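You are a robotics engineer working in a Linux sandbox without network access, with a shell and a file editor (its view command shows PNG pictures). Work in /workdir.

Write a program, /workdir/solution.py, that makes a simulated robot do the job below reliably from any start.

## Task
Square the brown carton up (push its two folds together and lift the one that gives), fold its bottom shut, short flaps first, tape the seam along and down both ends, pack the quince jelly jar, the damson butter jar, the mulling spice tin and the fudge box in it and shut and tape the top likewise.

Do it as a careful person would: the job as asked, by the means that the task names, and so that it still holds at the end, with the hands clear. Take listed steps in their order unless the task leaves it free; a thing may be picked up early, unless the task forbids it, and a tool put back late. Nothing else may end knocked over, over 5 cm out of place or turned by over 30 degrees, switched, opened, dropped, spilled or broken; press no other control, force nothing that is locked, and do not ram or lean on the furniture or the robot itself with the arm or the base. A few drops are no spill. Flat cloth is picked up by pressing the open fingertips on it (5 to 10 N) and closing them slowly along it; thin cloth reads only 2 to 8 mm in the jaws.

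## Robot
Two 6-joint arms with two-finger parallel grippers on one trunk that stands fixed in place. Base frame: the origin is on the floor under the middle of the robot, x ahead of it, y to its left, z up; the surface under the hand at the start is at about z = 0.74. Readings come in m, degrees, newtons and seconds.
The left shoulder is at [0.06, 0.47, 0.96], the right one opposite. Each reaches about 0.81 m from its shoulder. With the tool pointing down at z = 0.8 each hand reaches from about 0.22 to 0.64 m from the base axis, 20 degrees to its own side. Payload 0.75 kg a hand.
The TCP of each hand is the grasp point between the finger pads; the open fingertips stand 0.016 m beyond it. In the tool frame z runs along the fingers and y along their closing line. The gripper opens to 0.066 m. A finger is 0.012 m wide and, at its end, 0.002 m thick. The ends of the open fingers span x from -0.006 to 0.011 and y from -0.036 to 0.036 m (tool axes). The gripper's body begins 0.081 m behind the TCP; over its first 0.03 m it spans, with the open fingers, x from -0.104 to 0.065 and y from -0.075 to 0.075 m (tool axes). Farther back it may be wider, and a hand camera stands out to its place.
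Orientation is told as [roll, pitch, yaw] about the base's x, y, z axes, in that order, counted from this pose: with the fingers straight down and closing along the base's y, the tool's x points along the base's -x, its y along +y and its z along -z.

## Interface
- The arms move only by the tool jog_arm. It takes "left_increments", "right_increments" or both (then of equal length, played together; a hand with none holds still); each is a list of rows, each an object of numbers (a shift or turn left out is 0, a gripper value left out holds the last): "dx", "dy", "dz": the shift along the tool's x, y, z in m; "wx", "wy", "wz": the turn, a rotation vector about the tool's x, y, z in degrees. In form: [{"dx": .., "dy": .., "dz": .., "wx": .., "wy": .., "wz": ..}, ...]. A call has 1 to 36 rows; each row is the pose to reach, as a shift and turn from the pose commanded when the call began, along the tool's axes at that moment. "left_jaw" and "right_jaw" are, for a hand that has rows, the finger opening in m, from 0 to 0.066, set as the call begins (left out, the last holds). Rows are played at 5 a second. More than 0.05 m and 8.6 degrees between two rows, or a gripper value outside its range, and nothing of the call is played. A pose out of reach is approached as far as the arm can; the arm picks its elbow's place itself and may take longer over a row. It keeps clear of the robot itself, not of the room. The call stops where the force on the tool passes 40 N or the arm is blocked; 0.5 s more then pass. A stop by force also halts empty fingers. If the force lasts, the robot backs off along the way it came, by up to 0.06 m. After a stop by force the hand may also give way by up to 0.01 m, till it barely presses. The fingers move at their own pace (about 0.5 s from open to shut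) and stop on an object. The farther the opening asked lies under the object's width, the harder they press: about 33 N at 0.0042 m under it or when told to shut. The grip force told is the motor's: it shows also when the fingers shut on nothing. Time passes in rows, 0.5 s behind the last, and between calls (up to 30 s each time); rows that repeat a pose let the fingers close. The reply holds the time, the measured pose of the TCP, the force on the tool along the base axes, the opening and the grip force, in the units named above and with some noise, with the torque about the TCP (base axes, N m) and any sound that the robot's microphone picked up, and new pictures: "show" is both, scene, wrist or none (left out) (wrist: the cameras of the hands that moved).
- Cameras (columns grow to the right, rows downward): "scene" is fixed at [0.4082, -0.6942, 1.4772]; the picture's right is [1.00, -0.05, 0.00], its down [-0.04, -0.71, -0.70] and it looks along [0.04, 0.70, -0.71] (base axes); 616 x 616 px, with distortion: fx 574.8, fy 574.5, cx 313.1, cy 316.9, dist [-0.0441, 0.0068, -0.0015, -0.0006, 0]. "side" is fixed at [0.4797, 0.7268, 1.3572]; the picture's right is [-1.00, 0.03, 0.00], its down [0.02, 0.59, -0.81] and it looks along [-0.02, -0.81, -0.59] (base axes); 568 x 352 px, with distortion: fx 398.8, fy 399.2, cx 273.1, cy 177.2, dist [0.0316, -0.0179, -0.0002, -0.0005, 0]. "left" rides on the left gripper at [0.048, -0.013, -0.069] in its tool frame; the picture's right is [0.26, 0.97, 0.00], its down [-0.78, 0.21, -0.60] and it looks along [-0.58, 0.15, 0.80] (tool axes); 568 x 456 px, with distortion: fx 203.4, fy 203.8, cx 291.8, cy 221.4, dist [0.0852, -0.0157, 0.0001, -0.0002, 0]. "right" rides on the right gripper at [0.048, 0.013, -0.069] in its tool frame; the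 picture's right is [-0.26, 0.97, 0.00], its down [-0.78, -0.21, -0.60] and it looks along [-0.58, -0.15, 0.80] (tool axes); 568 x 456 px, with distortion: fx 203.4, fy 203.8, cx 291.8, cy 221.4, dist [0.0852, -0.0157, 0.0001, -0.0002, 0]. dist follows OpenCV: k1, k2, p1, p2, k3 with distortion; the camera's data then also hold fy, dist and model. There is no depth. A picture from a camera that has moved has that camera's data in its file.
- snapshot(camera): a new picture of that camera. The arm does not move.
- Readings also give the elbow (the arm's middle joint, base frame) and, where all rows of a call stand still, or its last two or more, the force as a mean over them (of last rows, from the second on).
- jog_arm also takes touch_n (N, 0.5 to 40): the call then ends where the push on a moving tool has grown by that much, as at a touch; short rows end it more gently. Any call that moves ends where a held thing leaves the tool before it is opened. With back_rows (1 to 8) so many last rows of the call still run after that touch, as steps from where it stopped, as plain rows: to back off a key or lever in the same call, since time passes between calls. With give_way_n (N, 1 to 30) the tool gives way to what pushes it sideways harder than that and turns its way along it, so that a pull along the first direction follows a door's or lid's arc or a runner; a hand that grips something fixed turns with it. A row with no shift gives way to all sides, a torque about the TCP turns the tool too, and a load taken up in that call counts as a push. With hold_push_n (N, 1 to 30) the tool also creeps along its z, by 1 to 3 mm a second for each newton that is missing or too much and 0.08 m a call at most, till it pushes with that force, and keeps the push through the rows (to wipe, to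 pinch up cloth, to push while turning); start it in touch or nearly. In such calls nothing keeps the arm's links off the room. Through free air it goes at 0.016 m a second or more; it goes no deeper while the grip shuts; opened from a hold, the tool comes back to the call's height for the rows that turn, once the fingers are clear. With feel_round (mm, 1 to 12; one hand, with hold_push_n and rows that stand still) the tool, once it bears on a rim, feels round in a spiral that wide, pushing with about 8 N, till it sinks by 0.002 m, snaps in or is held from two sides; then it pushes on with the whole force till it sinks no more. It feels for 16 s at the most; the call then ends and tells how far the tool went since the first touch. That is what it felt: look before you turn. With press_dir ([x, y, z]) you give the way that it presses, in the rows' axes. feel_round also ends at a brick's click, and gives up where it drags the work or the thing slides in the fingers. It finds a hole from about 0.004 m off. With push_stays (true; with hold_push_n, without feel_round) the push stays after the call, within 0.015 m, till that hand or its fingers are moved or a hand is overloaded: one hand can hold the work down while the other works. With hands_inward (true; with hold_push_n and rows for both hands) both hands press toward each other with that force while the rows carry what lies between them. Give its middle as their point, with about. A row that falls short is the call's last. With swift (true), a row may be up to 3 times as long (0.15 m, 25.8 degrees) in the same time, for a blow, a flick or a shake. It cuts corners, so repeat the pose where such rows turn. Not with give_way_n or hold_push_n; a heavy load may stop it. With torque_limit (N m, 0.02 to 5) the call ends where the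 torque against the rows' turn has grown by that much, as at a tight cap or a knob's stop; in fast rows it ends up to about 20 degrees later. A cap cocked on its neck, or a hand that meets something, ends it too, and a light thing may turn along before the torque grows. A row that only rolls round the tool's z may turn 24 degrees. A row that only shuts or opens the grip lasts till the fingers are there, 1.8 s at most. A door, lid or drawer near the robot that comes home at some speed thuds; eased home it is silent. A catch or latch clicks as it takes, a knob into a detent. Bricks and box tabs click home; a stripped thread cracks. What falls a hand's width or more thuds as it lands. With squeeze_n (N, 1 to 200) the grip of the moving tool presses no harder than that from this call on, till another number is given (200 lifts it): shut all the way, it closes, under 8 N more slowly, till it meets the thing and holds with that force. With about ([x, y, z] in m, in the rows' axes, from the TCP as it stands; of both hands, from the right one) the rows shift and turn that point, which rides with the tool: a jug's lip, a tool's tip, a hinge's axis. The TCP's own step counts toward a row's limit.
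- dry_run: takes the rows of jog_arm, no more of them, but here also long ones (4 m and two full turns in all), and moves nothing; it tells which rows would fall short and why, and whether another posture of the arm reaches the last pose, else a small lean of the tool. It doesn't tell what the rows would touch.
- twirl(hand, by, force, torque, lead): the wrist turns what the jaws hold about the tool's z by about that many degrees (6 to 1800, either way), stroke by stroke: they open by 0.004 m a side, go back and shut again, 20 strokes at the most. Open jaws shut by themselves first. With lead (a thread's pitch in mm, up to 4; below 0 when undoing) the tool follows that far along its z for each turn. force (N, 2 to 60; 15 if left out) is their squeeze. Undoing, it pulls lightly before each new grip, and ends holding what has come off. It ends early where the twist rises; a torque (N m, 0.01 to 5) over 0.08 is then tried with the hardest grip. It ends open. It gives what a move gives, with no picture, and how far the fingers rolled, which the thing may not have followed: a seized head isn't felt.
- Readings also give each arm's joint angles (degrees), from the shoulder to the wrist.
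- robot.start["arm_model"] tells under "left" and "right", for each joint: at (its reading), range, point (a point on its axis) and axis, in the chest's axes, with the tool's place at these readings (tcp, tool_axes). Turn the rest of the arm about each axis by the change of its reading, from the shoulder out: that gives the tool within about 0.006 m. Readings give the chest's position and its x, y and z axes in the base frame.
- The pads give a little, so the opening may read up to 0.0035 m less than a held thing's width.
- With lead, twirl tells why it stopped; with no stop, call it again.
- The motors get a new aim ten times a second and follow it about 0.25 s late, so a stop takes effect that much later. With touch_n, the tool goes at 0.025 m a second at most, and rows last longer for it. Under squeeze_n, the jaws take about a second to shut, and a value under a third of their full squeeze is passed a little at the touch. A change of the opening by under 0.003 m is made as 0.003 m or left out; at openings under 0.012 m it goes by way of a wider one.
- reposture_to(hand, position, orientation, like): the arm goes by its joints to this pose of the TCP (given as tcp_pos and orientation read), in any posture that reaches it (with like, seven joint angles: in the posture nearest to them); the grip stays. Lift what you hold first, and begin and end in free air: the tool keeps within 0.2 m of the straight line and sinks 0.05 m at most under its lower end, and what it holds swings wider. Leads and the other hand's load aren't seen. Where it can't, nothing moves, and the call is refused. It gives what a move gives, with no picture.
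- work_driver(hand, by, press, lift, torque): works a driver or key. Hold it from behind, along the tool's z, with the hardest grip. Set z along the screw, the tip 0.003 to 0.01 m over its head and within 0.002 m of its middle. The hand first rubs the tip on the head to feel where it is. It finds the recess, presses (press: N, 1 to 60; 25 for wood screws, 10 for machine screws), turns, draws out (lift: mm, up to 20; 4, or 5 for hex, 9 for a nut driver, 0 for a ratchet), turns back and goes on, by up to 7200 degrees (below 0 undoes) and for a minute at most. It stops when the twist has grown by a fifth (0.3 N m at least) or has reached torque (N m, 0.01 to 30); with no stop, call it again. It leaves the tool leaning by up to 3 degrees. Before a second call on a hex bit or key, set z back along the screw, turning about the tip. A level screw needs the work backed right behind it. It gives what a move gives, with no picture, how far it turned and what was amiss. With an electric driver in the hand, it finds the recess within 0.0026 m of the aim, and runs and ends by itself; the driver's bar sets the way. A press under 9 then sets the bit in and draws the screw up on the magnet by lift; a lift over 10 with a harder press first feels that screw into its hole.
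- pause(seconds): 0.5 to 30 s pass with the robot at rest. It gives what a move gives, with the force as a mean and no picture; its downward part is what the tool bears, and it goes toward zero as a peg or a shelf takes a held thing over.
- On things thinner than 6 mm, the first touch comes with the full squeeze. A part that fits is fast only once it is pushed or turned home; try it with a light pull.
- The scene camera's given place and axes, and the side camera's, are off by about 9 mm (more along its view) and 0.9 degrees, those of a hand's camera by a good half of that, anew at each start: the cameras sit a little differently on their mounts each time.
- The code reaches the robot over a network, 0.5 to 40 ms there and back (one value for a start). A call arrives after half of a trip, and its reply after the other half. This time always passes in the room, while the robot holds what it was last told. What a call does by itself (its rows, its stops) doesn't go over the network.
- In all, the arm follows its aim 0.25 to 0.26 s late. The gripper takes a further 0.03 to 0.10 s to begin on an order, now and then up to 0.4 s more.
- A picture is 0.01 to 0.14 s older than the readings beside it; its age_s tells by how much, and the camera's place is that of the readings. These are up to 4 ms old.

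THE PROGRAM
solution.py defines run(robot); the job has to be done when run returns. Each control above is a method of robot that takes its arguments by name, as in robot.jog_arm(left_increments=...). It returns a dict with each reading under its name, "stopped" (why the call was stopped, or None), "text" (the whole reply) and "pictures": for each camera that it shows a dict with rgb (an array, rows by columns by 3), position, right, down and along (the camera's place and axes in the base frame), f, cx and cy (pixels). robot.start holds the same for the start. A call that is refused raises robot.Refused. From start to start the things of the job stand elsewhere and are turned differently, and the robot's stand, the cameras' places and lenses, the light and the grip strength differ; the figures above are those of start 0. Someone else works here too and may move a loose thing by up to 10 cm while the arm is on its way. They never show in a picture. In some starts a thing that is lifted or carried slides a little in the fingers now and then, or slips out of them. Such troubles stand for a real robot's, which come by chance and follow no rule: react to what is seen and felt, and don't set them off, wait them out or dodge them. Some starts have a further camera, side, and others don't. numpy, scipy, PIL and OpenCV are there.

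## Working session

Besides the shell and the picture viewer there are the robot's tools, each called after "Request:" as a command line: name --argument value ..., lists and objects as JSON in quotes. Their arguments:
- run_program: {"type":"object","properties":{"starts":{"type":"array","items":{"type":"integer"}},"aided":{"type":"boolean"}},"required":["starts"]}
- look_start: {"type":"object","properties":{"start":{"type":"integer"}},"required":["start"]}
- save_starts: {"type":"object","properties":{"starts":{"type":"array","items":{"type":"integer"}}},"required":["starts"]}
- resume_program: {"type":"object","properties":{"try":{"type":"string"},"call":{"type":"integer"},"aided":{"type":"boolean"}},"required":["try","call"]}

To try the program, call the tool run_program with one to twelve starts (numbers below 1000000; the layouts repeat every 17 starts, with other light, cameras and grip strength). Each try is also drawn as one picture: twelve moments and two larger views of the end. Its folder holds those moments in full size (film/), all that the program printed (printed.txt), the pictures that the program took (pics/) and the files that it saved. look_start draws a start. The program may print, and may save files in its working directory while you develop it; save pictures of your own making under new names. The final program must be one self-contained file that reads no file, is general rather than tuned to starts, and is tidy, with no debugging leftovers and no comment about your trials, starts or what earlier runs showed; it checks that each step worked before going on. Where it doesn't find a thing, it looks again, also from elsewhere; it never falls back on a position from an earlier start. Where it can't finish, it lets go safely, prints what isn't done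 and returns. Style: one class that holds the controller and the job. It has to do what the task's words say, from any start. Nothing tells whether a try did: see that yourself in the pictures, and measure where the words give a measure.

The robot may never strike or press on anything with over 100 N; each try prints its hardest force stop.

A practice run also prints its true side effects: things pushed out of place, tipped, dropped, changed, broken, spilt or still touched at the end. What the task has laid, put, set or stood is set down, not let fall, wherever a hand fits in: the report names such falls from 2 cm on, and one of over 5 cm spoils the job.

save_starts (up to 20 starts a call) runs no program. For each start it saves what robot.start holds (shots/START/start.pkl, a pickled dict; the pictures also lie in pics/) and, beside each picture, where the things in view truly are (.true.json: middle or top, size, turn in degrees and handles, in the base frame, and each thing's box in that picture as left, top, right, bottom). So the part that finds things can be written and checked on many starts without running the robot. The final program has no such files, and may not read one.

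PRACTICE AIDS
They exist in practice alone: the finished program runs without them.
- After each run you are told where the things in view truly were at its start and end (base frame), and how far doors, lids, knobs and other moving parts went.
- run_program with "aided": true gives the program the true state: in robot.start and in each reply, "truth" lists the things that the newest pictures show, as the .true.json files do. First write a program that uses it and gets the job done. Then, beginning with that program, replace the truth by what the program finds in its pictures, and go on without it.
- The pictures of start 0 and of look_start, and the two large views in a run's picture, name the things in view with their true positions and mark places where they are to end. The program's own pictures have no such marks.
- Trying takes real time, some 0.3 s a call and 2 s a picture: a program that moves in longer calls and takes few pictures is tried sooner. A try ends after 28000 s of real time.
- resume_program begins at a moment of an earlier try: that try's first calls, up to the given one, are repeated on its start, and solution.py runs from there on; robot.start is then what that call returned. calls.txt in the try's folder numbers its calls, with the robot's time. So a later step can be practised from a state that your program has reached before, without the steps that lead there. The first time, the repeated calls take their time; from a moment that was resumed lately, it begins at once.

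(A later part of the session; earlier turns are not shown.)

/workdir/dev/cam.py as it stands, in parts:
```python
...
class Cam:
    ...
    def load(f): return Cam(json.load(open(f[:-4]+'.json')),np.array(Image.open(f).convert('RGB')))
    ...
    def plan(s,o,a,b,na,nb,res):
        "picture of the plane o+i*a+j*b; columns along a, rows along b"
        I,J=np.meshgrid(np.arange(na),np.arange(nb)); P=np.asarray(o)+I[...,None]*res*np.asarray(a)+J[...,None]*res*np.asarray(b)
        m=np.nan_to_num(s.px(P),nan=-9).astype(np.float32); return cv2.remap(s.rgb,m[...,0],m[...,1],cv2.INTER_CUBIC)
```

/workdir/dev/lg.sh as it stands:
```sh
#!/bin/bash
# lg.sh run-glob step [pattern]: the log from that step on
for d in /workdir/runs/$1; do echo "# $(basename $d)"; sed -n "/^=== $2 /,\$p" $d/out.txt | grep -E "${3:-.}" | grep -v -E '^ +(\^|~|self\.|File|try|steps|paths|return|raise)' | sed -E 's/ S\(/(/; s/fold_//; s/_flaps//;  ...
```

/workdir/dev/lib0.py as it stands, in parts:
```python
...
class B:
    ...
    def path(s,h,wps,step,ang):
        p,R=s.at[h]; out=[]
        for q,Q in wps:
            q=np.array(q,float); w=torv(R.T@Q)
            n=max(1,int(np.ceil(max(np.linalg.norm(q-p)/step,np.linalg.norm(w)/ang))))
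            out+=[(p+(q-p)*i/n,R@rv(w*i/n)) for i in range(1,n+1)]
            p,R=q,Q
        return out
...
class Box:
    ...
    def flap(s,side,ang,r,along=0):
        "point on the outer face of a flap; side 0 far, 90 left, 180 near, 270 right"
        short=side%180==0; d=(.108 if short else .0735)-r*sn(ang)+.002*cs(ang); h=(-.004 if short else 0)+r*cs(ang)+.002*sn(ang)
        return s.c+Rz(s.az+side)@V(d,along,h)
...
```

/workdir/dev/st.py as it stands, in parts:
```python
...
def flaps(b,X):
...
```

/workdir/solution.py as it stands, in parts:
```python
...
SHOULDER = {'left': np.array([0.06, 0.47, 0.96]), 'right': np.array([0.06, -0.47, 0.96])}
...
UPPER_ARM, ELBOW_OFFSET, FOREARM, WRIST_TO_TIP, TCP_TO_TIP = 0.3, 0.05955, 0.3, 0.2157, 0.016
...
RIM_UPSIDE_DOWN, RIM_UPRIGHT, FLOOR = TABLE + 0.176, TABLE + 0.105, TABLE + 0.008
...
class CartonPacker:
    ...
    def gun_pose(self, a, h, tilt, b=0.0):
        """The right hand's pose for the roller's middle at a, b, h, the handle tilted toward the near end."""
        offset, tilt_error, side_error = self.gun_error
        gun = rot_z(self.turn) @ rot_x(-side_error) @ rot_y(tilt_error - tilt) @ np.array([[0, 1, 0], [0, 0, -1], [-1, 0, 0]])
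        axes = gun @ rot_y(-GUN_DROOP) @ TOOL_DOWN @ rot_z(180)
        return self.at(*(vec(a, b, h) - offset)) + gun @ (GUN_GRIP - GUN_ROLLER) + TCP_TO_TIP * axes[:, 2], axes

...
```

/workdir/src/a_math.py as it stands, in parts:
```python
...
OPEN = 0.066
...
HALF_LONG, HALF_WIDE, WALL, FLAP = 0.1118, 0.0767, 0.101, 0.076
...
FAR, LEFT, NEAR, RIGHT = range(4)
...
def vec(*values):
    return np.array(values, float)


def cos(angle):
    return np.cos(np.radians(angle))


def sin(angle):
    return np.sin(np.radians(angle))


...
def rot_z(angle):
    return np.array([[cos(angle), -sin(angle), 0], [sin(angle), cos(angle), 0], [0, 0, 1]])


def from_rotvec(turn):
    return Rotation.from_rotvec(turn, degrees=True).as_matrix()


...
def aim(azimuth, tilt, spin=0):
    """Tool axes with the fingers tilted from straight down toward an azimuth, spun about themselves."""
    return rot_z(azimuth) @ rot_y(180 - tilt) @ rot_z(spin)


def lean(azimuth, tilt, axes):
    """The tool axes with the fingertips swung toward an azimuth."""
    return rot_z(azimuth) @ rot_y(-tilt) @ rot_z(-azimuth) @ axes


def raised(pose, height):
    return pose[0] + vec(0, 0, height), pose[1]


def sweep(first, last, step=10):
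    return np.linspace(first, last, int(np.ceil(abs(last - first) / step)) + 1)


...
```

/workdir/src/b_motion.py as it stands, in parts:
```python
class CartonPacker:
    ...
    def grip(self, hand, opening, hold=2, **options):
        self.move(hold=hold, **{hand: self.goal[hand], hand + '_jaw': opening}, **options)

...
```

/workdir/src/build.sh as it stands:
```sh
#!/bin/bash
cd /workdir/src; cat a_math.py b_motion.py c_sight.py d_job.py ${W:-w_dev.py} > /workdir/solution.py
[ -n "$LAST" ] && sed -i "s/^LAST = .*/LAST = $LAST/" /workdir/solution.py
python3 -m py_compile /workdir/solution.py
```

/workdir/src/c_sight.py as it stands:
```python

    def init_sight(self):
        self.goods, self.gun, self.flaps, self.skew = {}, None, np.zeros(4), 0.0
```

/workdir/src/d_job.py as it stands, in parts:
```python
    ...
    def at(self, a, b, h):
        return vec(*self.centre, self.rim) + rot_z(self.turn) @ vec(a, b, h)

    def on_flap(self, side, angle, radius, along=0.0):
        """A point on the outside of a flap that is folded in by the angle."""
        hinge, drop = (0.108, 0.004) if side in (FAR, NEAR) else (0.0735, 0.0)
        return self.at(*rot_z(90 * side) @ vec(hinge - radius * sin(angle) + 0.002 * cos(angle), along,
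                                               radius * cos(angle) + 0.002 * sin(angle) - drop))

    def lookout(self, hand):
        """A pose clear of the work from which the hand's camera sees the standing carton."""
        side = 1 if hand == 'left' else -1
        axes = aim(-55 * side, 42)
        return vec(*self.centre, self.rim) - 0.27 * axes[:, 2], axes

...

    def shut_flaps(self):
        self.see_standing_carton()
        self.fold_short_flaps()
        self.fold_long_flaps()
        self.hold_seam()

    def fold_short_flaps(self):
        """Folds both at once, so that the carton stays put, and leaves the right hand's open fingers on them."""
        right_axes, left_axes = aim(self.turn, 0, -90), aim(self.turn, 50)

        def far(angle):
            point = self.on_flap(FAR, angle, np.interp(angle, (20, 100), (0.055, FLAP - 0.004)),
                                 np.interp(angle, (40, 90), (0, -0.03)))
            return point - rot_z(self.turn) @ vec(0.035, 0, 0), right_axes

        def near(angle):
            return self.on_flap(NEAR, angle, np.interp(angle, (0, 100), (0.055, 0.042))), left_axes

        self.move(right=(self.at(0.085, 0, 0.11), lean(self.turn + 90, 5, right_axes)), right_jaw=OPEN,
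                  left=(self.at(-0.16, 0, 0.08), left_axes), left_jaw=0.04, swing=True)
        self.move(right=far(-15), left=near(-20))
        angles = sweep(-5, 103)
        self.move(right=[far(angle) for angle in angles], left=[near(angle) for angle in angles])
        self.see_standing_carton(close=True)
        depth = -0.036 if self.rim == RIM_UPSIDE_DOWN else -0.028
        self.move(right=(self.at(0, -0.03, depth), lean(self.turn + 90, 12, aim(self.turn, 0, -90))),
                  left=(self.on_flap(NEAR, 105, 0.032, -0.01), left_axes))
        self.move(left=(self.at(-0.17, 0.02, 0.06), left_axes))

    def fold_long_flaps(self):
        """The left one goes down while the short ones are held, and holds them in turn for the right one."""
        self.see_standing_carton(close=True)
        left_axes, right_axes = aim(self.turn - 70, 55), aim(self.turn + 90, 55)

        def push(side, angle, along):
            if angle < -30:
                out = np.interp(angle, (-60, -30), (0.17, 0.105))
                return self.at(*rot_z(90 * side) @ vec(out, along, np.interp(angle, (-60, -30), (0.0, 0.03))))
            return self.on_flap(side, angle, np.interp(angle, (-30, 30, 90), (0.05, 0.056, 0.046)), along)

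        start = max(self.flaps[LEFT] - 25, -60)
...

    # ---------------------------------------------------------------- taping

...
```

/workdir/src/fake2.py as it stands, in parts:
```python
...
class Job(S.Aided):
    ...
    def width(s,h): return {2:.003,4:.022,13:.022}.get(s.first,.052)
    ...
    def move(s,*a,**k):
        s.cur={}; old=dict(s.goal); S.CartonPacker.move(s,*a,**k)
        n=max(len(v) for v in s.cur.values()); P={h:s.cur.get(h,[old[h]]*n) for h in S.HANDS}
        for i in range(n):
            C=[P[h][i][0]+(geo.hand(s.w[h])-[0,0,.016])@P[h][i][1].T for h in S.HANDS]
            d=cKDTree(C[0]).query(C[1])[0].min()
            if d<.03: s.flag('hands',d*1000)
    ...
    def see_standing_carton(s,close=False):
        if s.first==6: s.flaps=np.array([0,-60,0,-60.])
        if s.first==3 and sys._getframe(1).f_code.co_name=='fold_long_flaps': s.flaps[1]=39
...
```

```bash
cd /workdir/dev; cat geo.py | head -60; cat ../src/fake2.py | head -115
```

```text
from lib0 import *
def boxpts(x,y,d,n=(4,5,3)):
    P=np.array(np.meshgrid(np.linspace(*x,n[0]),np.linspace(*y,n[1]),np.linspace(*d,n[2]))).reshape(3,-1).T
    return np.c_[P[:,:2],.016-P[:,2]]
def hand(w):
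    P=[]
    for d in np.linspace(0,.092,16):
        for x in (max(-.03,-.006-d*.3),min(.04,.008+d*.38)):
            for y in (w/2,min(w/2+.003+d*.466,w/2+.042)): P+=[(x,y,.016-d),(x,-y,.016-d)]
    return np.r_[P,boxpts((-.03,.04),(-.075,.075),(.094,.12),(6,9,3)),boxpts((.04,.065),(-.025,.025),(.095,.115),(3,3,2)),boxpts((-.115,-.07),(-.03,.03),(.112,.155),(4,4,4)),boxpts((-.07,.035),(-.03,.03),(.13,.2),(5,3,4))]
def clear(P,long=(0,0),short=(0,0)):
    "P in carton frame (a,b,height over inside floor): signed distance to the solid round the funnel"
    out=np.full(P.shape[:-1],1.)
    for k,half,top,angs in ((0,.1045,.093,short),(1,.070,.097,long)):
        for s,ang in zip((1,-1),angs):
            u=s*P[...,k]-half; h=P[...,2]-top; o=np.abs(P[...,1-k])-(.072,.107)[k]
            t=np.array([sn(ang),cs(ang)]); e=.075*t
            dw=np.hypot(u,np.maximum(h,0)); c=np.clip(u*t[0]+h*t[1],0,.075); df=np.hypot(u-c*t[0],h-c*t[1])
            under=(u>0)&(u*t[1]-h*t[0]>0)&(h<e[1])
            d=np.minimum(dw,df); d=np.where(o>0,np.hypot(d,o),np.where(under,-np.minimum(d,e[1]-h),d))
            out=np.minimum(out,d)
    return out.min(-1)
def best(c,A,a,b,zt,long,short,azs=range(0,360,15),off=(0,),w=.06,hnd='left'):
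    G=hand(w); res=[]
    for az in azs:
        for t in range(0,55,5):
            for sp in (0,180):
                for o in off:
                    R=aim(az,t,sp); p=V(a-o*cs(az),b-o*sn(az),zt)-.016*R[:,2]
                    pw=V(*c,.748)+Rz(A)@p; Rw=Rz(A)@R
                    q=max((ik(hnd,pw,Rw,flip=f) for f in (0,1)),key=margin)
                    if margin(q)<5 or q[2]<24: continue
                    res.append((round(1000*clear(p+G@R.T,long,short)),az,t,sp,o))
    return max(res) if res else None
if __name__=='__main__':
  for c in ((.33,-.02),(.33,-.06),(.35,-.10),(.35,-.14)):
    for A in (0,-30,-60):
      for long,short in (((55,55),(0,0)),((55,55),(55,55))):
        print(c,f'd={np.hypot(c[0]-.06,c[1]-.47):.2f}',A,short[0],end=' ')
        for n,a,b,zt in (('jarR',0,-.04,.06),('jarL',0,.04,.06),('tinN',-.075,0,.04),('tinF',.075,0,.04)): print(n,best(c,A,a,b,zt,long,short),end=' ')
        for n,a in (('fN',-.062),('fF',.062)): print(n,best(c,A,a,0,.026,long,short,(0,180),(-.02,0,.02)),end=' ')
        print()
"offline reach and clearance check of solution.py with an ideal robot"
import sys,os,json,pickle,importlib.util,numpy as np
sys.path.insert(0,'/workdir/dev'); import geo
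from scipy.spatial import cKDTree
sp=importlib.util.spec_from_file_location('sol','/workdir/solution.py'); S=importlib.util.module_from_spec(sp); sp.loader.exec_module(S)
from scipy.spatial.transform import Rotation as Rot
np.set_printoptions(precision=3,suppress=True,linewidth=200)
GUN={0:(.543,-.572,-13),1:(.472,-.578,21),4:(.427,-.459,17)}
try: GUN.update({int(k):v for k,v in json.load(open('/workdir/src/guns.json')).items()})
except FileNotFoundError: pass
class Fake:
    def __init__(s,k):
        s.start=pickle.load(open(f'/workdir/shots/{k}/start.pkl','rb'))
    def snapshot(s,camera): return {'pictures':{camera:{}}}
class Job(S.Aided):
    def setup(s,k):
        s.k=k; s.warn={}; T={}
        for c in ('scene','side','left','right'):
            try:
                for t in json.load(open(f'/workdir/shots/{k}/pics/000_{c}.true.json'))['things']: T[t['name']]=t
            except FileNotFoundError: pass
        s.T0=T; s.w={h:.066 for h in S.HANDS}; s.t=0; s.cx=T['brown carton']['centre'][0]; s.opened=False
    def flag(s,what,v):
        f=sys._getframe(1)
        while f.f_code.co_name in ('move','grip','feel','commands','flag','plan','<dictcomp>'): f=f.f_back
        key=(s.first,f.f_code.co_name,f.f_lineno,what); s.warn[key]=min(s.warn.get(key,1e9),round(v))
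    def pose(s,h):
        if not hasattr(s,'goal'): return s.read_pose(h)
        return (s.goal[h][0]+[0,.012,0],s.goal[h][1]) if h=='right' and s.first==1 and s.goal[h][0][2]>.8 else s.goal[h]
    def lag(s,h): return np.zeros(3)
    def width(s,h): return {2:.003,4:.022,13:.022}.get(s.first,.052)
    def feel(s,steps,tries):
        n=1
        s.move(**{h:(s.goal[h][0]+(2 if s.first==1 else 4)*d,s.goal[h][1]) for h,d in steps.items()}); s.t+=2.5; return True
    def squeeze(s,lag): s.t+=3; return -.01
    def call(s,control,**a):
        s.n+=1; s.log.append({})
        if control=='jog_arm':
            for h in S.HANDS:
                if h+'_jaw' in a: s.w[h]=a[h+'_jaw']
                if h+'_increments' in a:
                    r=np.array([[0]*6]+[list(x.values()) for x in a[h+'_increments']]); n=len(r)-1
                    assert np.linalg.norm(np.diff(r[:,:3],axis=0),axis=1).max()<.05,'row too long '+str(np.linalg.norm(np.diff(r[:,:3],axis=0),axis=1))+str(s.joints[h])
                    R=Rot.from_rotvec(r[:,3:],degrees=True); assert np.degrees((R[:-1].inv()*R[1:]).magnitude()).max()<8.6,'row turns too far'
            s.t+=n*.2+.55
        if control=='reposture_to': s.t+=2.5
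        s.reading['time']=round(s.t,1); return {}
    def reach(s,h,pose,near):
        q=S.inverse(h,pose,near)
        if q is None:
            import lib0
            raise RuntimeError(f'{h} {pose[0]} z{pose[1][:,2]} q={lib0.ik(h,pose[0]-.016*pose[1][:,2],pose[1],near)}')
        return q
    def commands(s,h,path):
        r=super().commands(h,path); Q=np.array([s.joints[h]]+[c[1] for c in r]); s.cur=getattr(s,'cur',{}); s.cur[h]=path
        if s.first:
            m=np.abs(np.diff(Q,axis=0)).max()
            if m>15: s.flag(h+' fast joint',-m)
        m=np.minimum(Q-S.JOINT_RANGE[:,0],S.JOINT_RANGE[:,1]-Q)
        if m.min()<6: s.flag(h+f' limit q{m.min(0).argmin()+1}',m.min())
        if Q[:,2].min()<24: s.flag(h+' stretched',Q[:,2].min())
        if np.abs(Q[:,4]).min()<12: s.flag(h+' wrist straight',np.abs(Q[:,4]).min())
        G=geo.hand(s.w[h])-[0,0,.016]; body=G[G[:,2]<-.05]
        for p,R in path:
            P=p+body@R.T
            d=P[:,2].min()-.74
            if d<.015: s.flag(h+' table',d*1000)
            d=np.hypot(np.maximum(P[:,0]-.18,0),np.maximum(P[:,2]-.833,0)).min()
            if d<.02: s.flag(h+' platform',d*1000)
            m=(np.abs(P[:,1]-s.T0['brown carton']['centre'][1]-.05)<.28)&(P[:,2]<1.05)
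            d=((s.cx+.17-P[m,0])*.906+(P[m,2]-.74)*.42).min() if m.any() else 1
            if d<.02: s.flag(h+' leaflet',d*1000)
            P=p+G@R.T
            for n,(c,y) in s.goods.items():
                if s.first>=7 and n==list(S.GOODS)[s.first-7 if s.first<11 else 0]: continue
                d=np.hypot(np.maximum(np.linalg.norm(P[:,:2]-c,axis=1)-(.036 if n[0]=='f' else .027),0),np.maximum(P[:,2]-.748-S.GOODS[n][1],0)).min()
                if d<.012: s.flag(h+' '+n,d*1000)
        return r
    def move(s,*a,**k):
        s.cur={}; old=dict(s.goal); S.CartonPacker.move(s,*a,**k)
        n=max(len(v) for v in s.cur.values()); P={h:s.cur.get(h,[old[h]]*n) for h in S.HANDS}
        for i in range(n):
            C=[P[h][i][0]+(geo.hand(s.w[h])-[0,0,.016])@P[h][i][1].T for h in S.HANDS]
            d=cKDTree(C[0]).query(C[1])[0].min()
            if d<.03: s.flag('hands',d*1000)
    def see_lying_carton(s,close=False):
        who=sys._getframe(1).f_code.co_name
        if s.first==0: s.centre,s.turn=np.array(s.T0['brown carton']['centre'][:2]),0
        if who=='centre_carton': s.centre=s.centre+sys._getframe(1).f_locals['way'][:2]
        if who=='square_up': s.opened=True
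        s.opening=48 if s.opened else 2
    def see_standing_carton(s,close=False):
        if s.first==6: s.flaps=np.array([0,-60,0,-60.])
        if s.first==3 and sys._getframe(1).f_code.co_name=='fold_long_flaps': s.flaps[1]=39
    def find_goods(s):
        if s.first==0: s.goods={k:(np.array(s.T0[n]['centre'][:2]),s.T0[n]['yaw']) for k,n in S.TRUE_NAME.items()}
    def find_gun(s):
        c=s.T0['brown carton']['centre']; g=GUN.get(s.k,(c[0]+.06,max(c[1]-.43,-.62),5)); s.gun=(np.array([g[0],g[1],.769]),g[2])
    def see_roller(s,*a,**k): pass
    def see_tape(s): pass
os.makedirs('/tmp/fk',exist_ok=True); os.chdir('/tmp/fk'); W={}
for k in map(int,sys.argv[1:] or range(17)):
    j=Job(Fake(k)); j.setup(k)
    try: j.work(); print(k,'ok',round(j.t),end='; ')
    except Exception as e:
        import traceback; tb=[f for f in traceback.extract_tb(e.__traceback__) if f.name not in ('move','commands','reach','work','swinging_path','<module>','call')]
        print(k,'FAIL step',j.first,e,[(f.name,f.lineno) for f in tb])
    for key,v in j.warn.items(): W.setdefault(key,[]).append((k,v))
print()
for key in sorted(W):
    v=W[key]; print(*key,':',' '.join(f'{a}:{b}' for a,b in v) if len(v)<6 else f'{len(v)} layouts, worst {min(v,key=lambda x:x[1])}')
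```

```bash
cd /workdir/src; python3 - <<'E'
s=open('d_job.py').read()
i=s.index("    def shut_flaps(self):"); j=s.index("    # ---------------------------------------------------------------- taping")
new='''    def shut_flaps(self):
        self.see_standing_carton()
        self.fold_short_flaps()
        self.twist_left_flap()
        self.fold_right_flap()
        self.hold_seam()

    def fold_short_flaps(self):
        """Folds both at once, so that the carton stays put, and leaves the right hand's open fingers on them."""
        right_axes, left_axes = aim(self.turn, 0, -90), aim(self.turn, 50)

        def far(angle):
            point = self.on_flap(FAR, angle, np.interp(angle, (50, 103), (0.06, FLAP)), -0.018)
            return point - rot_z(self.turn) @ vec(0.035, 0, 0), right_axes

        def near(angle):
            return self.on_flap(NEAR, angle, 0.045, 0.004), left_axes

        self.move(right=(self.at(0.088, -0.018, 0.11), lean(self.turn + 90, 5, right_axes)), right_jaw=OPEN,
                  left=(self.at(-0.16, 0, 0.08), left_axes), left_jaw=0.04, swing=True)
        self.move(right=far(-15), left=near(-20))
        angles = sweep(-5, 103)
        self.move(right=[far(angle) for angle in angles] + [(self.at(-0.002, -0.018, -0.028), right_axes)],
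                  left=[near(angle) for angle in angles])
        self.move(left=(self.at(-0.17, 0, 0.06), left_axes))

    def pinch(self, angle, back=0.0, height=0.0):
        """The left hand's pose on the near end of the left flap."""
        return (self.on_flap(LEFT, angle, 0.054, 0.086 + back) + vec(0, 0, height),
                from_rotvec(rot_z(self.turn)[:, 0] * angle) @ aim(self.turn, 80))

    def twist_left_flap(self):
        """Turns it by a pinch, which does not push the carton away, till it keeps the short flaps down."""
        start = self.flaps[LEFT]
        self.move(left=self.pinch(start, 0.085, 0.01), left_jaw=0.05, swing=True)
        self.see_standing_carton(close=True)
        start = self.flaps[LEFT]
        self.move(left=[self.pinch(start, 0.06), self.pinch(start)])
        self.grip('left', 0.0)
        if not 0.001 < self.width('left') < 0.008:
            raise RuntimeError('the left flap is not in the jaws')
        self.move(left=[self.pinch(angle, 0, -0.005) for angle in sweep(start, 72, 6)])

    def fold_right_flap(self):
        """Pushes it over against the left hand's pinch, and then holds it near the far end."""
        axes = aim(self.turn + 90, 55)

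        def push(angle):
            if angle < -30:
                return self.at(-0.04, -np.interp(angle, (-60, -30), (0.17, 0.105)), np.interp(angle, (-60, -30), (0.0, 0.03))), axes
            return self.on_flap(RIGHT, angle, np.interp(angle, (-30, 30, 90), (0.05, 0.056, 0.046)), -0.04), axes

        start = max(self.flaps[RIGHT] - 30, -60)
        self.move(right=(self.at(0.0, -0.035, 0.11), lean(self.turn + 90, 15, aim(self.turn, 0, -90))))
        self.move(right=[(self.at(-0.02, -0.15, 0.11), aim(self.turn + 90, 35)),
                         (push(start)[0] + rot_z(self.turn) @ vec(0, -0.02, 0), axes)])
        self.see_standing_carton(close=True)
        self.move(right=[push(angle) for angle in sweep(start, 95)])
        self.move(right=[(self.at(0.045, -0.032, -0.004), axes), (self.at(0.045, -0.032, -0.012), axes)], right_jaw=0.03)

    def hold_seam(self):
        """Presses both long flaps down with the left hand's open fingers, one on each."""
        axes = aim(self.turn, 50)

        def push(angle):
            finger = self.on_flap(LEFT, angle, np.interp(angle, (50, 90), (0.055, 0.04)), 0.02)
            return finger - rot_z(self.turn) @ vec(0, 0.034, 0), axes

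        self.move(left=self.pinch(55), left_jaw=0.014, hold=1)
        self.move(left=[self.pinch(45, 0.07), self.pinch(30, 0.09, 0.05)])
        self.move(left=(self.at(-0.13, 0.03, 0.11), axes), left_jaw=OPEN, swing=True)
        self.see_standing_carton(close=True)
        start = self.flaps[LEFT] - 15
        self.move(left=[raised(push(start), 0.04)] + [push(angle) for angle in sweep(start, 90)]
                  + [(self.at(-0.02, 0, -0.035), axes)], step=0.02)
        self.move(right=(self.at(0.05, -0.07, 0.07), self.goal['right'][1]))
        self.move(right=self.lookout('right'), swing=True)
        self.see_standing_carton(close=True)

'''
open('d_job.py','w').write(s[:i]+new+s[j:])
s=open('fake2.py').read()
s=s.replace("{2:.003,4:.022,13:.022}","{2:.003,3:.003,12:.003,4:.022,13:.022}").replace("if s.first==3 and sys._getframe(1).f_code.co_name=='fold_long_flaps': s.flaps[1]=39","if s.first in (3,12) and sys._getframe(1).f_code.co_name=='hold_seam': s.flaps[1]=30")
open('fake2.py','w').write(s)
E
LAST=14 bash build.sh; python3 fake2.py 2 11 16 2>&1 | cut -c1-260
```

```text
2 FAIL step 12 left [ 0.368 -0.006  0.891] z[ 0.797 -0.581 -0.165] q=[  68.769   33.124  114.137 -138.864   53.984  177.115] [('shut_flaps', 465), ('twist_left_flap', 503), ('plan', 225)]
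11 FAIL step 12 left [ 0.363 -0.006  0.891] z[ 0.797 -0.581 -0.165] q=[  69.482   32.939  114.566 -138.172   54.421  176.959] [('shut_flaps', 465), ('twist_left_flap', 503), ('plan', 225)]
16 FAIL step 12 left [ 0.363 -0.006  0.891] z[ 0.797 -0.581 -0.165] q=[  69.482   32.939  114.566 -138.172   54.421  176.959] [('shut_flaps', 465), ('twist_left_flap', 503), ('plan', 225)]

2 stand_up 429 right platform : 2:20 11:20 16:18
2 stand_up 430 right platform : 2:20 11:20 16:16
2 stand_up 431 right platform : 16:20
3 fold_right_flap 516 right fast joint : 2:-21 11:-21 16:-21
3 fold_short_flaps 484 hands : 2:14 11:14 16:14
3 fold_short_flaps 486 hands : 2:28 11:28 16:28
3 hold_seam 535 hands : 2:28 11:28 16:28
3 twist_left_flap 503 hands : 2:24 11:24 16:24
4 put_gun_back 581 right limit q6 : 2:3
4 put_gun_back 582 right limit q6 : 2:3
4 put_gun_back 584 right limit q6 : 2:5
4 put_gun_back 585 right limit q6 : 2:5
4 take_gun 568 right limit q6 : 2:5
4 take_gun 571 right limit q6 : 2:5
4 take_gun 572 right limit q6 : 2:5
4 take_gun 573 right limit q6 : 2:5
4 take_gun 576 right limit q6 : 2:3
4 take_gun 577 right limit q6 : 2:3
4 tape_seam 590 right limit q6 : 2:3
4 tape_seam 591 right limit q6 : 2:3
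5 turn_over 642 right limit q6 : 2:5
8 pick 689 left quince jar : 2:9 11:8
8 pick 690 left quince jar : 2:9 11:8
11 slide_to_top_place 766 left leaflet : 16:4
11 slide_to_top_place 766 right fast joint : 2:-15 11:-16 16:-16
11 slide_to_top_place 766 right platform : 11:18 16:18
12 fold_short_flaps 484 hands : 2:14 11:14 16:14
12 fold_short_flaps 486 hands : 2:28 11:28 16:28
12 twist_left_flap 496 left platform : 2:0 11:0 16:0
12 twist_left_flap 499 left platform : 2:11 11:10 16:10
```

```bash
cd /workdir/src; LAST=4 bash build.sh
```

```text
(no output)
```

Request:
resume_program --try "042_start16" --call 85 --aided true

```text
start 16: the program ran to its end; ended at 146 s after 48 calls; force stops 0; side effects: gift carton back bottom is still touched; gift carton front bottom is still touched; gift gun is still touched; picture: runs/043_start16/film.png
truly, at the start (base frame, m): brown carton middle [0.37, -0.19, 0.742], turned -90.0 degrees; quince jelly jar middle [0.45, 0.175, 0.784], turned -84.0 degrees; brown carton inside top [0.325, -0.19, 0.818], turned -90.0 degrees; damson butter jar middle [0.45, 0.085, 0.784], turned -84.0 degrees; mulling spice tin middle [0.35, 0.175, 0.773], turned -98.0 degrees; fudge box middle [0.35, 0.085, 0.766], turned -87.0 degrees; preserves board middle [0.4, 0.13, 0.744], turned -90.0 degrees; brown carton left bottom flap middle [0.285, -0.155, 0.748], turned to 0.0 degrees (shut 90.0, open 0.0); brown carton left wall middle [0.37, -0.155, 0.748], turned to 2.0 degrees (shut 90.0, open 0.0); brown carton front bottom flap middle [0.281, -0.19, 0.742], turned to 0.0 degrees (shut 90.0, open 0.0); brown carton left top flap middle [0.455, -0.155, 0.748], turned to 0.0 degrees (shut 90.0, open 0.0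); brown carton back bottom flap middle [0.281, -0.34, 0.751], turned to 0.0 degrees (shut 90.0, open 0.0); brown carton back wall middle [0.37, -0.34, 0.751], turned to 178.0 degrees (shut 90.0, open 0.0); brown carton front top flap middle [0.459, -0.19, 0.742], turned to 0.0 degrees (shut 90.0, open 0.0); brown carton right bottom flap middle [0.285, -0.375, 0.744], turned to -0.0 degrees (shut 90.0, open 0.0); brown carton right wall middle [0.37, -0.375, 0.744], turned to 2.0 degrees (shut 90.0, open 0.0)
truly, at the end (base frame, m): brown carton middle [0.397, -0.195, 0.866], turned -20.0 degrees; quince jelly jar middle [0.45, 0.175, 0.784], turned -84.0 degrees; brown carton inside top [0.423, -0.123, 0.911], turned -20.0 degrees; damson butter jar middle [0.45, 0.085, 0.784], turned -84.0 degrees; mulling spice tin middle [0.35, 0.175, 0.773], turned -98.0 degrees; fudge box middle [0.35, 0.085, 0.766], turned -87.0 degrees; brown carton front bottom flap middle [0.41, -0.159, 0.92], turned to 86.0 degrees (shut 90.0, open 0.0); brown carton back bottom flap middle [0.44, -0.088, 0.917], turned to 90.3 degrees (shut 90.0, open 0.0); brown carton left bottom flap middle [0.356, -0.099, 0.913], turned to 90.0 degrees (shut 90.0, open 0.0); red tape gun middle [0.529, -0.613, 0.935], turned -8.0 degrees; brown carton right bottom flap middle [0.495, -0.148, 0.913], turned to 90.0 degrees (shut 90.0, open 0.0); brown carton back wall middle [0.453, -0.052, 0.866], turned to 91.6 degrees (shut 90.0, open 0.0); brown carton left wall middle [0.32, -0.085, 0.866], turned to 88.4 degrees (shut 90.0, open 0.0); brown carton right wall middle [0.53, -0.161, 0.866], turned to 88.4 degrees (shut 90.0, open 0.0); brown carton front top flap middle [0.398, -0.192, 0.778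], turned to 4.5 degrees (shut 90.0, open 0.0); brown carton back top flap middle [0.453, -0.053, 0.778], turned to 1.4 degrees (shut 90.0, open 0.0)
truly, parts that move: brown carton left bottom flap turns from 90 (shut) to 0 (open) degrees: 0 at the start, 0 to 109.5 on the way, 90 at the end; brown carton left wall turns from 90 (shut) to 0 (open) degrees: 2 at the start, 2 to 135 on the way, 88.4 at the end; brown carton front bottom flap turns from 90 (shut) to 0 (open) degrees: 0 at the start, -4.9 to 90.3 on the way, 86 at the end; brown carton left top flap turns from 90 (shut) to 0 (open) degrees: 0 at the start, 0 to 0 on the way, -0 at the end; brown carton back bottom flap turns from 90 (shut) to 0 (open) degrees: 0 at the start, -3 to 90.3 on the way, 90.3 at the end; brown carton back wall turns from 90 (shut) to 0 (open) degrees: 178 at the start, 45 to 178 on the way, 91.6 at the end; brown carton front top flap turns from 90 (shut) to 0 (open) degrees: 0 at the start, 0 to 6.5 on the way, 4.5 at the end; brown carton right bottom flap turns from 90 (shut) to 0 (open) degrees: -0 at the start, -0 to 94.2 on the way, 90 at the end
```

```bash
cd /workdir; ls runs | tail -2; W=170 dev/lg.sh "043*" 3 | grep -v '^ see'
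```

```text
042_start2
043_start16
# 043_start16
=== 3 fold the bottom shut call=85 W=0
[90] short:480(414,-122,866) A-19 t90 sk-2 F0 L1 N0 R0 |l e=[-1 0 0] F=[-2 15 -1] w=40 |r e=[0 0 1] F=[-16 -11 -8] w=65
[91] short:482(414,-122,866) A-19 t90 sk-2 F0 L1 N0 R0 |l e=[0 0 -1] F=[-3 16 0] w=40 |r e=[1 0 1] F=[2 2 6] w=65
[92] short:484(420,-126,866) A-21 t90 sk2 F93 L1 N107 R-4 |l e=[2 -2 9] F=[1 -4 8] w=40 |r e=[2 0 6] F=[0 0 10] w=65
[93] short:486(420,-126,866) A-21 t90 sk2 F94 L1 N109 R-4 |l e=[-2 -2 -2] F=[1 -18 -1] w=40
[94] twist_left_flap:496(420,-126,866) A-21 t90 sk2 F94 L1 N109 R-4 |l e=[-1 -1 -4] F=[0 -13 -5] w=50
[99] twist_left_flap:499(420,-126,866) A-21 t90 sk2 F94 L1 N109 R-4 |l e=[0 1 1] F=[-4 11 3] w=50
[100] twist_left_flap:500(420,-124,866) A-21 t90 sk2 F94 L-3 N109 R-5 |l e=[-2 -3 1] F=[-3 5 3] w=3
[101] twist_left_flap:503(420,-124,866) A-21 t90 sk2 F94 L67 N110 R-5 |l e=[-2 -4 10] F=[-2 16 8] w=3
[102] right_flap:515(420,-125,866) A-21 t90 sk2 F89 L68 N88 R-1 |r e=[-1 2 -3] F=[0 0 -7] w=65
[103] right_flap:516(420,-125,866) A-21 t90 sk2 F89 L68 N88 R-1 |r e=[0 -1 -2] F=[1 0 6] w=65
[108] right_flap:519(427,-118,866) A-20 t90 sk1 F90 L69 N90 R90 |r e=[4 3 12] F=[2 2 13] w=65
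[109] right_flap:520(427,-118,866) A-20 t90 sk1 F90 L69 N90 R90 |r e=[6 4 22] F=[-5 0 17] w=30
[110] hold_seam:530(426,-120,866) A-20 t90 sk2 F90 L49 N90 R90 |l e=[1 0 -2] F=[1 -10 -5] w=15
[111] hold_seam:531(426,-122,866) A-20 t90 sk1 F90 L39 N90 R90 |l e=[3 1 -4] F=[1 -14 -5] w=15
[112] hold_seam:532(426,-122,866) A-20 t90 sk1 F90 L39 N90 R90 |l e=[0 -1 -3] F=[0 -2 -6] w=66
[117] hold_seam:535(424,-126,866) A-20 t90 sk1 F90 L90 N90 R90 |l e=[4 -8 47] F=[4 -8 24] w=66
[118] hold_seam:537(425,-124,866) A-20 t90 sk1 F90 L90 N90 R86 |r e=[-1 0 -1] F=[0 2 -8] w=30
[119] hold_seam:538(425,-124,866) A-20 t90 sk1 F90 L90 N90 R86 |r e=[2 1 -2] F=[1 0 -7] w=30
=== 4 tape the bottom call=123 W=221
[125] take_gun:568(425,-124,866) A-20 t90 sk1 F90 L90 N90 R86 |r e=[1 0 0] F=[-11 5 -2] w=65
 gun [0.449, -0.602, 0.769] -9.0 0
[128] take_gun:571(425,-124,866) A-20 t90 sk1 F90 L90 N90 R86 |r e=[2 -1 2] F=[2 -1 7] w=65
[129] take_gun:572(425,-124,866) A-20 t90 sk1 F90 L90 N90 R86 |r e=[0 -1 0] F=[1 -1 5] w=65
[130] take_gun:573(425,-124,866) A-20 t90 sk1 F90 L90 N90 R86 |r e=[-1 -1 -3] F=[1 0 5] w=22
[131] take_gun:576(425,-124,866) A-20 t90 sk1 F90 L90 N90 R86 |r e=[-2 -1 -4] F=[-15 5 -6] w=22 G[0.525, -0.611, 0.871] y-8.0 t47
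[132] take_gun:577(425,-124,866) A-20 t90 sk1 F90 L90 N90 R86 |r e=[-1 -1 -3] F=[-12 4 -4] w=22 G[0.526, -0.611, 0.871] y-8.0 t47
[133] tape_seam:590(425,-124,866) A-20 t90 sk1 F90 L90 N90 R86 |r e=[2 -2 -9] F=[2 -2 -12] w=22 G[0.529, -0.613, 0.935] y-8.0 t47
[133] tape_seam:591(425,-124,866) A-20 t90 sk1 F90 L90 N90 R86 |r e=[2 -2 -9] F=[2 -2 -12] w=22 G[0.529, -0.613, 0.935] y-8.0 t47
=== FAILED ^^^^^^^^^^^^^^^^^^^^^^^^^^^^^^^^^^^^^^^^^^^^^^
 change, shift = self.reach(hand, pose, None) - joints, pose[0] - point
RuntimeError: a place is out of the right arm's reach
```

```bash
cd /workdir/src; cat > /tmp/t.py <<'E'
import sys; sys.path[:0]=['/workdir','/workdir/dev']
import solution as S, numpy as np, lib0
from solution import *
np.set_printoptions(precision=3,suppress=True,linewidth=200)
j=object.__new__(CartonPacker); j.rim=RIM_UPSIDE_DOWN; j.gun_error=vec(0,0,-.012),0,0
for c,A in (((.425,-.124),-20),((.40,-.124),-20),((.385,-.124),-20),((.425,-.124),-30),((.425,-.15),-20)):
  j.centre=vec(*c); j.turn=A
  for args in ((.15,.05,0,-.12),(.15,.035,0),(.15,-.055,0),(.06,0,0),(-.1,-.065,60),(-.16,-.04,35)):
    p=j.gun_pose(*args); w=p[0]-WRIST_TO_TIP*p[1][:,2]
    print(c,A,args,'wrist',w,round(np.linalg.norm(w-SHOULDER['right']),3),np.round(lib0.ik('right',p[0]-.016*p[1][:,2],p[1])))
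E
python3 /tmp/t.py
```

```text
(0.425, -0.124) -20 (0.15, 0.05, 0, -0.12) wrist [ 0.513 -0.419  1.318] 0.579 [  6.  24.  45.  37.  89. -57.]AttributeError: 'NoneType' object has no attribute 'rint'

The above exception was the direct cause of the following exception:

Traceback (most recent call last):
  File "/tmp/t.py", line 10, in <module>
    print(c,A,args,'wrist',w,round(np.linalg.norm(w-SHOULDER['right']),3),np.round(lib0.ik('right',p[0]-.016*p[1][:,2],p[1])))
                                                                          ~~~~~~~~^^^^^^^^^^^^^^^^^^^^^^^^^^^^^^^^^^^^^^^^^^^
TypeError: loop of ufunc does not support argument 0 of type NoneType which has no callable rint method
```

View /workdir/runs/043_start16/film.png

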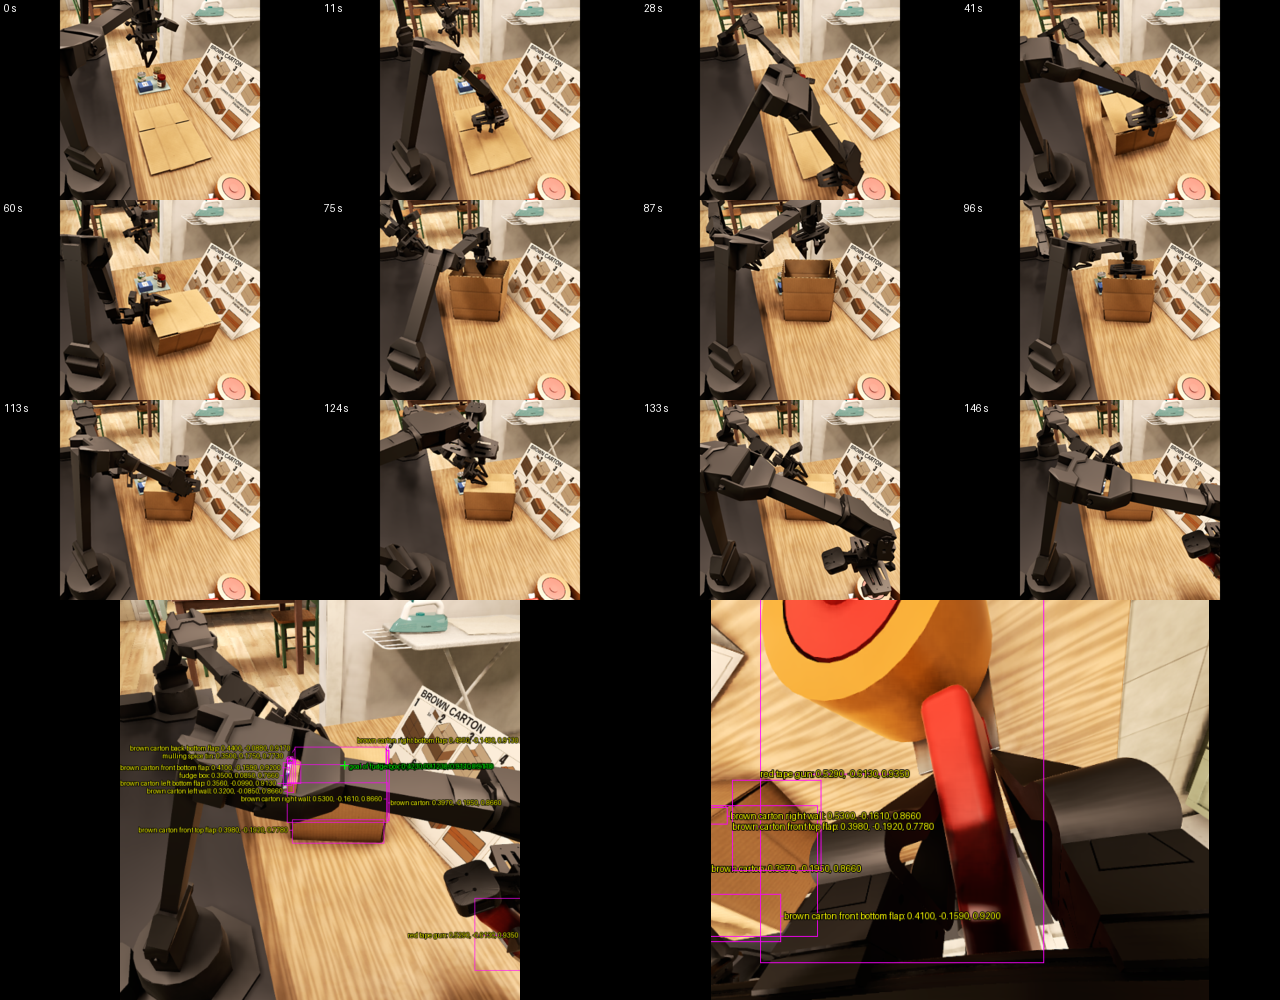

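```bash
cd /workdir/runs/043_start16; ls pics | grep png | tr '\n' ' '; cat /workdir/dev/mont.py /workdir/dev/crop.py /workdir/dev/cam.py; ls /workdir/runs/042_start16/pics | grep png | tr '\n' ' '
```

```text
101_left.png 102_right.png 103_side.png 104_scene.png 111_left.png 112_right.png 113_side.png 114_scene.png 121_left.png 122_right.png 123_side.png 124_scene.png 131_left.png 132_right.png 133_side.png 134_scene.png 139_left.png 140_right.png 141_side.png 142_scene.png 146_right.png 147_scene.png import sys,glob,os
from PIL import Image, ImageDraw
def mont(fs,out='/tmp/m.png',n=None,w=None):
    n=n or (1 if len(fs)==1 else 2 if len(fs)<=4 else 3 if len(fs)<=9 else 4)
    w=w or min(1500//n,900)
    ims=[Image.open(f).convert('RGB') for f in fs]
    ims=[im.resize((w,int(im.height*w/im.width)),Image.LANCZOS) for im in ims]
    rows=[ims[i:i+n] for i in range(0,len(ims),n)]
    M=Image.new('RGB',(w*n,sum(max(i.height for i in r) for r in rows))); y=0;k=0
    for r in rows:
        for j,im in enumerate(r):
            d=ImageDraw.Draw(im); d.rectangle((0,0,150,12),fill=0); d.text((2,0),os.path.basename(fs[k]),fill=(255,255,0)); k+=1
            M.paste(im,(j*w,y))
        y+=max(i.height for i in r)
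    M.save(out)
if __name__=='__main__':
    a=sys.argv[1:]; n=w=None
    if a and a[0].startswith('n='): n=int(a.pop(0)[2:])
    if a and a[0].startswith('w='): w=int(a.pop(0)[2:])
    if not a or not a[0].endswith('.png'):
        d=sorted(glob.glob('/workdir/runs/*'),key=os.path.getmtime)[-1]
        fs=[f for f in sorted(glob.glob(d+'/pics/*.png')) if not os.path.basename(f).startswith('000')]
        if a: fs=[f for f in fs if any(x in os.path.basename(f) for x in a)]
    else: fs=a
    print(len(fs)); fs and mont(fs,n=n,w=w)
import sys,glob,os
from PIL import Image, ImageDraw
d=os.environ.get('D') or sorted(glob.glob('/workdir/runs/*'),key=os.path.getmtime)[-1]
cam=sys.argv[1]; box=tuple(map(int,sys.argv[2].split(','))); n=int(sys.argv[3]); sel=sys.argv[4:]
fs=[f for f in sorted(glob.glob(d+f'/pics/*_{cam}.png')) if not os.path.basename(f).startswith('000')]
if sel: fs=[fs[int(i)] for i in sel]
w=1500//n; h=int(w*(box[3]-box[1])/(box[2]-box[0]))
M=Image.new('RGB',(w*n,h*((len(fs)+n-1)//n)))
for i,f in enumerate(fs):
    im=Image.open(f).convert('RGB').crop(box).resize((w,h),Image.LANCZOS); ImageDraw.Draw(im).text((2,0),os.path.basename(f),fill=(255,255,0)); M.paste(im,(i%n*w,i//n*h))
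M.save('/tmp/m.png'); print(len(fs))
import numpy as np, json, cv2
from PIL import Image, ImageDraw
class Cam:
    def __init__(s,d,rgb=None):
        s.p=np.array(d['position'],float); M=np.array([d['right'],d['down'],d['along']],float)
        u,_,vt=np.linalg.svd(M); s.M=u@vt
        s.K=np.array([[d['f'],0,d['cx']],[0,d.get('fy',d['f']),d['cy']],[0,0,1.]]); s.D=np.array(d.get('dist',[0]*5),float)
        s.rgb=d.get('rgb') if rgb is None else rgb
    @staticmethod
    def load(f): return Cam(json.load(open(f[:-4]+'.json')),np.array(Image.open(f).convert('RGB')))
    def px(s,P):
        P=np.asarray(P,float); q=(P-s.p)@s.M.T; z=np.where(q[...,2]>1e-3,q[...,2],np.nan); x=q[...,0]/z; y=q[...,1]/z
        r=x*x+y*y; r=np.where(r<4.5,r,np.nan); k1,k2,p1,p2,k3=s.D; g=1+k1*r+k2*r*r+k3*r**3
        return np.stack([s.K[0,0]*(x*g+2*p1*x*y+p2*(r+2*x*x))+s.K[0,2],s.K[1,1]*(y*g+p1*(r+2*y*y)+2*p2*x*y)+s.K[1,2]],-1)
    def ray(s,uv):
        n=cv2.undistortPointsIter(np.asarray(uv,float).reshape(-1,1,2),s.K,s.D,None,None,(3,30,1e-7)).reshape(-1,2)
        return np.c_[n,np.ones(len(n))]@s.M
    def on(s,uv,z):
        d=s.ray(uv); return s.p+d*((z-s.p[2])/d[:,2])[:,None]
    def plan(s,o,a,b,na,nb,res):
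        "picture of the plane o+i*a+j*b; columns along a, rows along b"
        I,J=np.meshgrid(np.arange(na),np.arange(nb)); P=np.asarray(o)+I[...,None]*res*np.asarray(a)+J[...,None]*res*np.asarray(b)
        m=np.nan_to_num(s.px(P),nan=-9).astype(np.float32); return cv2.remap(s.rgb,m[...,0],m[...,1],cv2.INTER_CUBIC)
000_left.png 000_right.png 000_scene.png 000_side.png 004_left.png 005_right.png 006_side.png 007_scene.png 009_left.png 010_scene.png 011_right.png 012_scene.png 023_left.png 024_right.png 025_side.png 026_scene.png 028_left.png 029_right.png 030_side.png 031_scene.png 064_left.png 065_right.png 066_side.png 067_scene.png 069_left.png 070_right.png 071_side.png 072_scene.png 086_left.png 087_right.png 088_side.png 089_scene.png 098_left.png 099_right.png 100_side.png 101_scene.png 106_left.png 107_right.png 108_side.png 109_scene.png 112_left.png 113_right.png 114_side.png 115_scene.png 121_left.png 122_right.png 123_side.png 124_scene.png 126_scene.png 127_right.png 128_left.png 129_side.png 
```

```bash
cd /workdir/dev; python3 - <<'E'
from cam import *
import glob
def rz(a): a=np.radians(a); return np.array([[np.cos(a),-np.sin(a),0],[np.sin(a),np.cos(a),0],[0,0,1]])
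R=rz(-9); ims=[]
for f in ('/workdir/runs/042_start16/pics/011_right.png','/workdir/runs/043_start16/pics/146_right.png'):
    c=Cam.load(f); o=np.array([.449,-.602,.769])+R@[-.18,.1,0]
    ims.append(c.plan(o,R[:,0],-R[:,1],600,333,.0006))
a=np.hstack(ims); b=np.hstack([np.array(Image.open(f).convert('RGB').resize((600,480))) for f in ('/workdir/runs/042_start16/pics/011_right.png','/workdir/runs/043_start16/pics/146_right.png')])
Image.fromarray(np.vstack([a,b])).save('/tmp/m.png')
E
```

```text
(no output)
```

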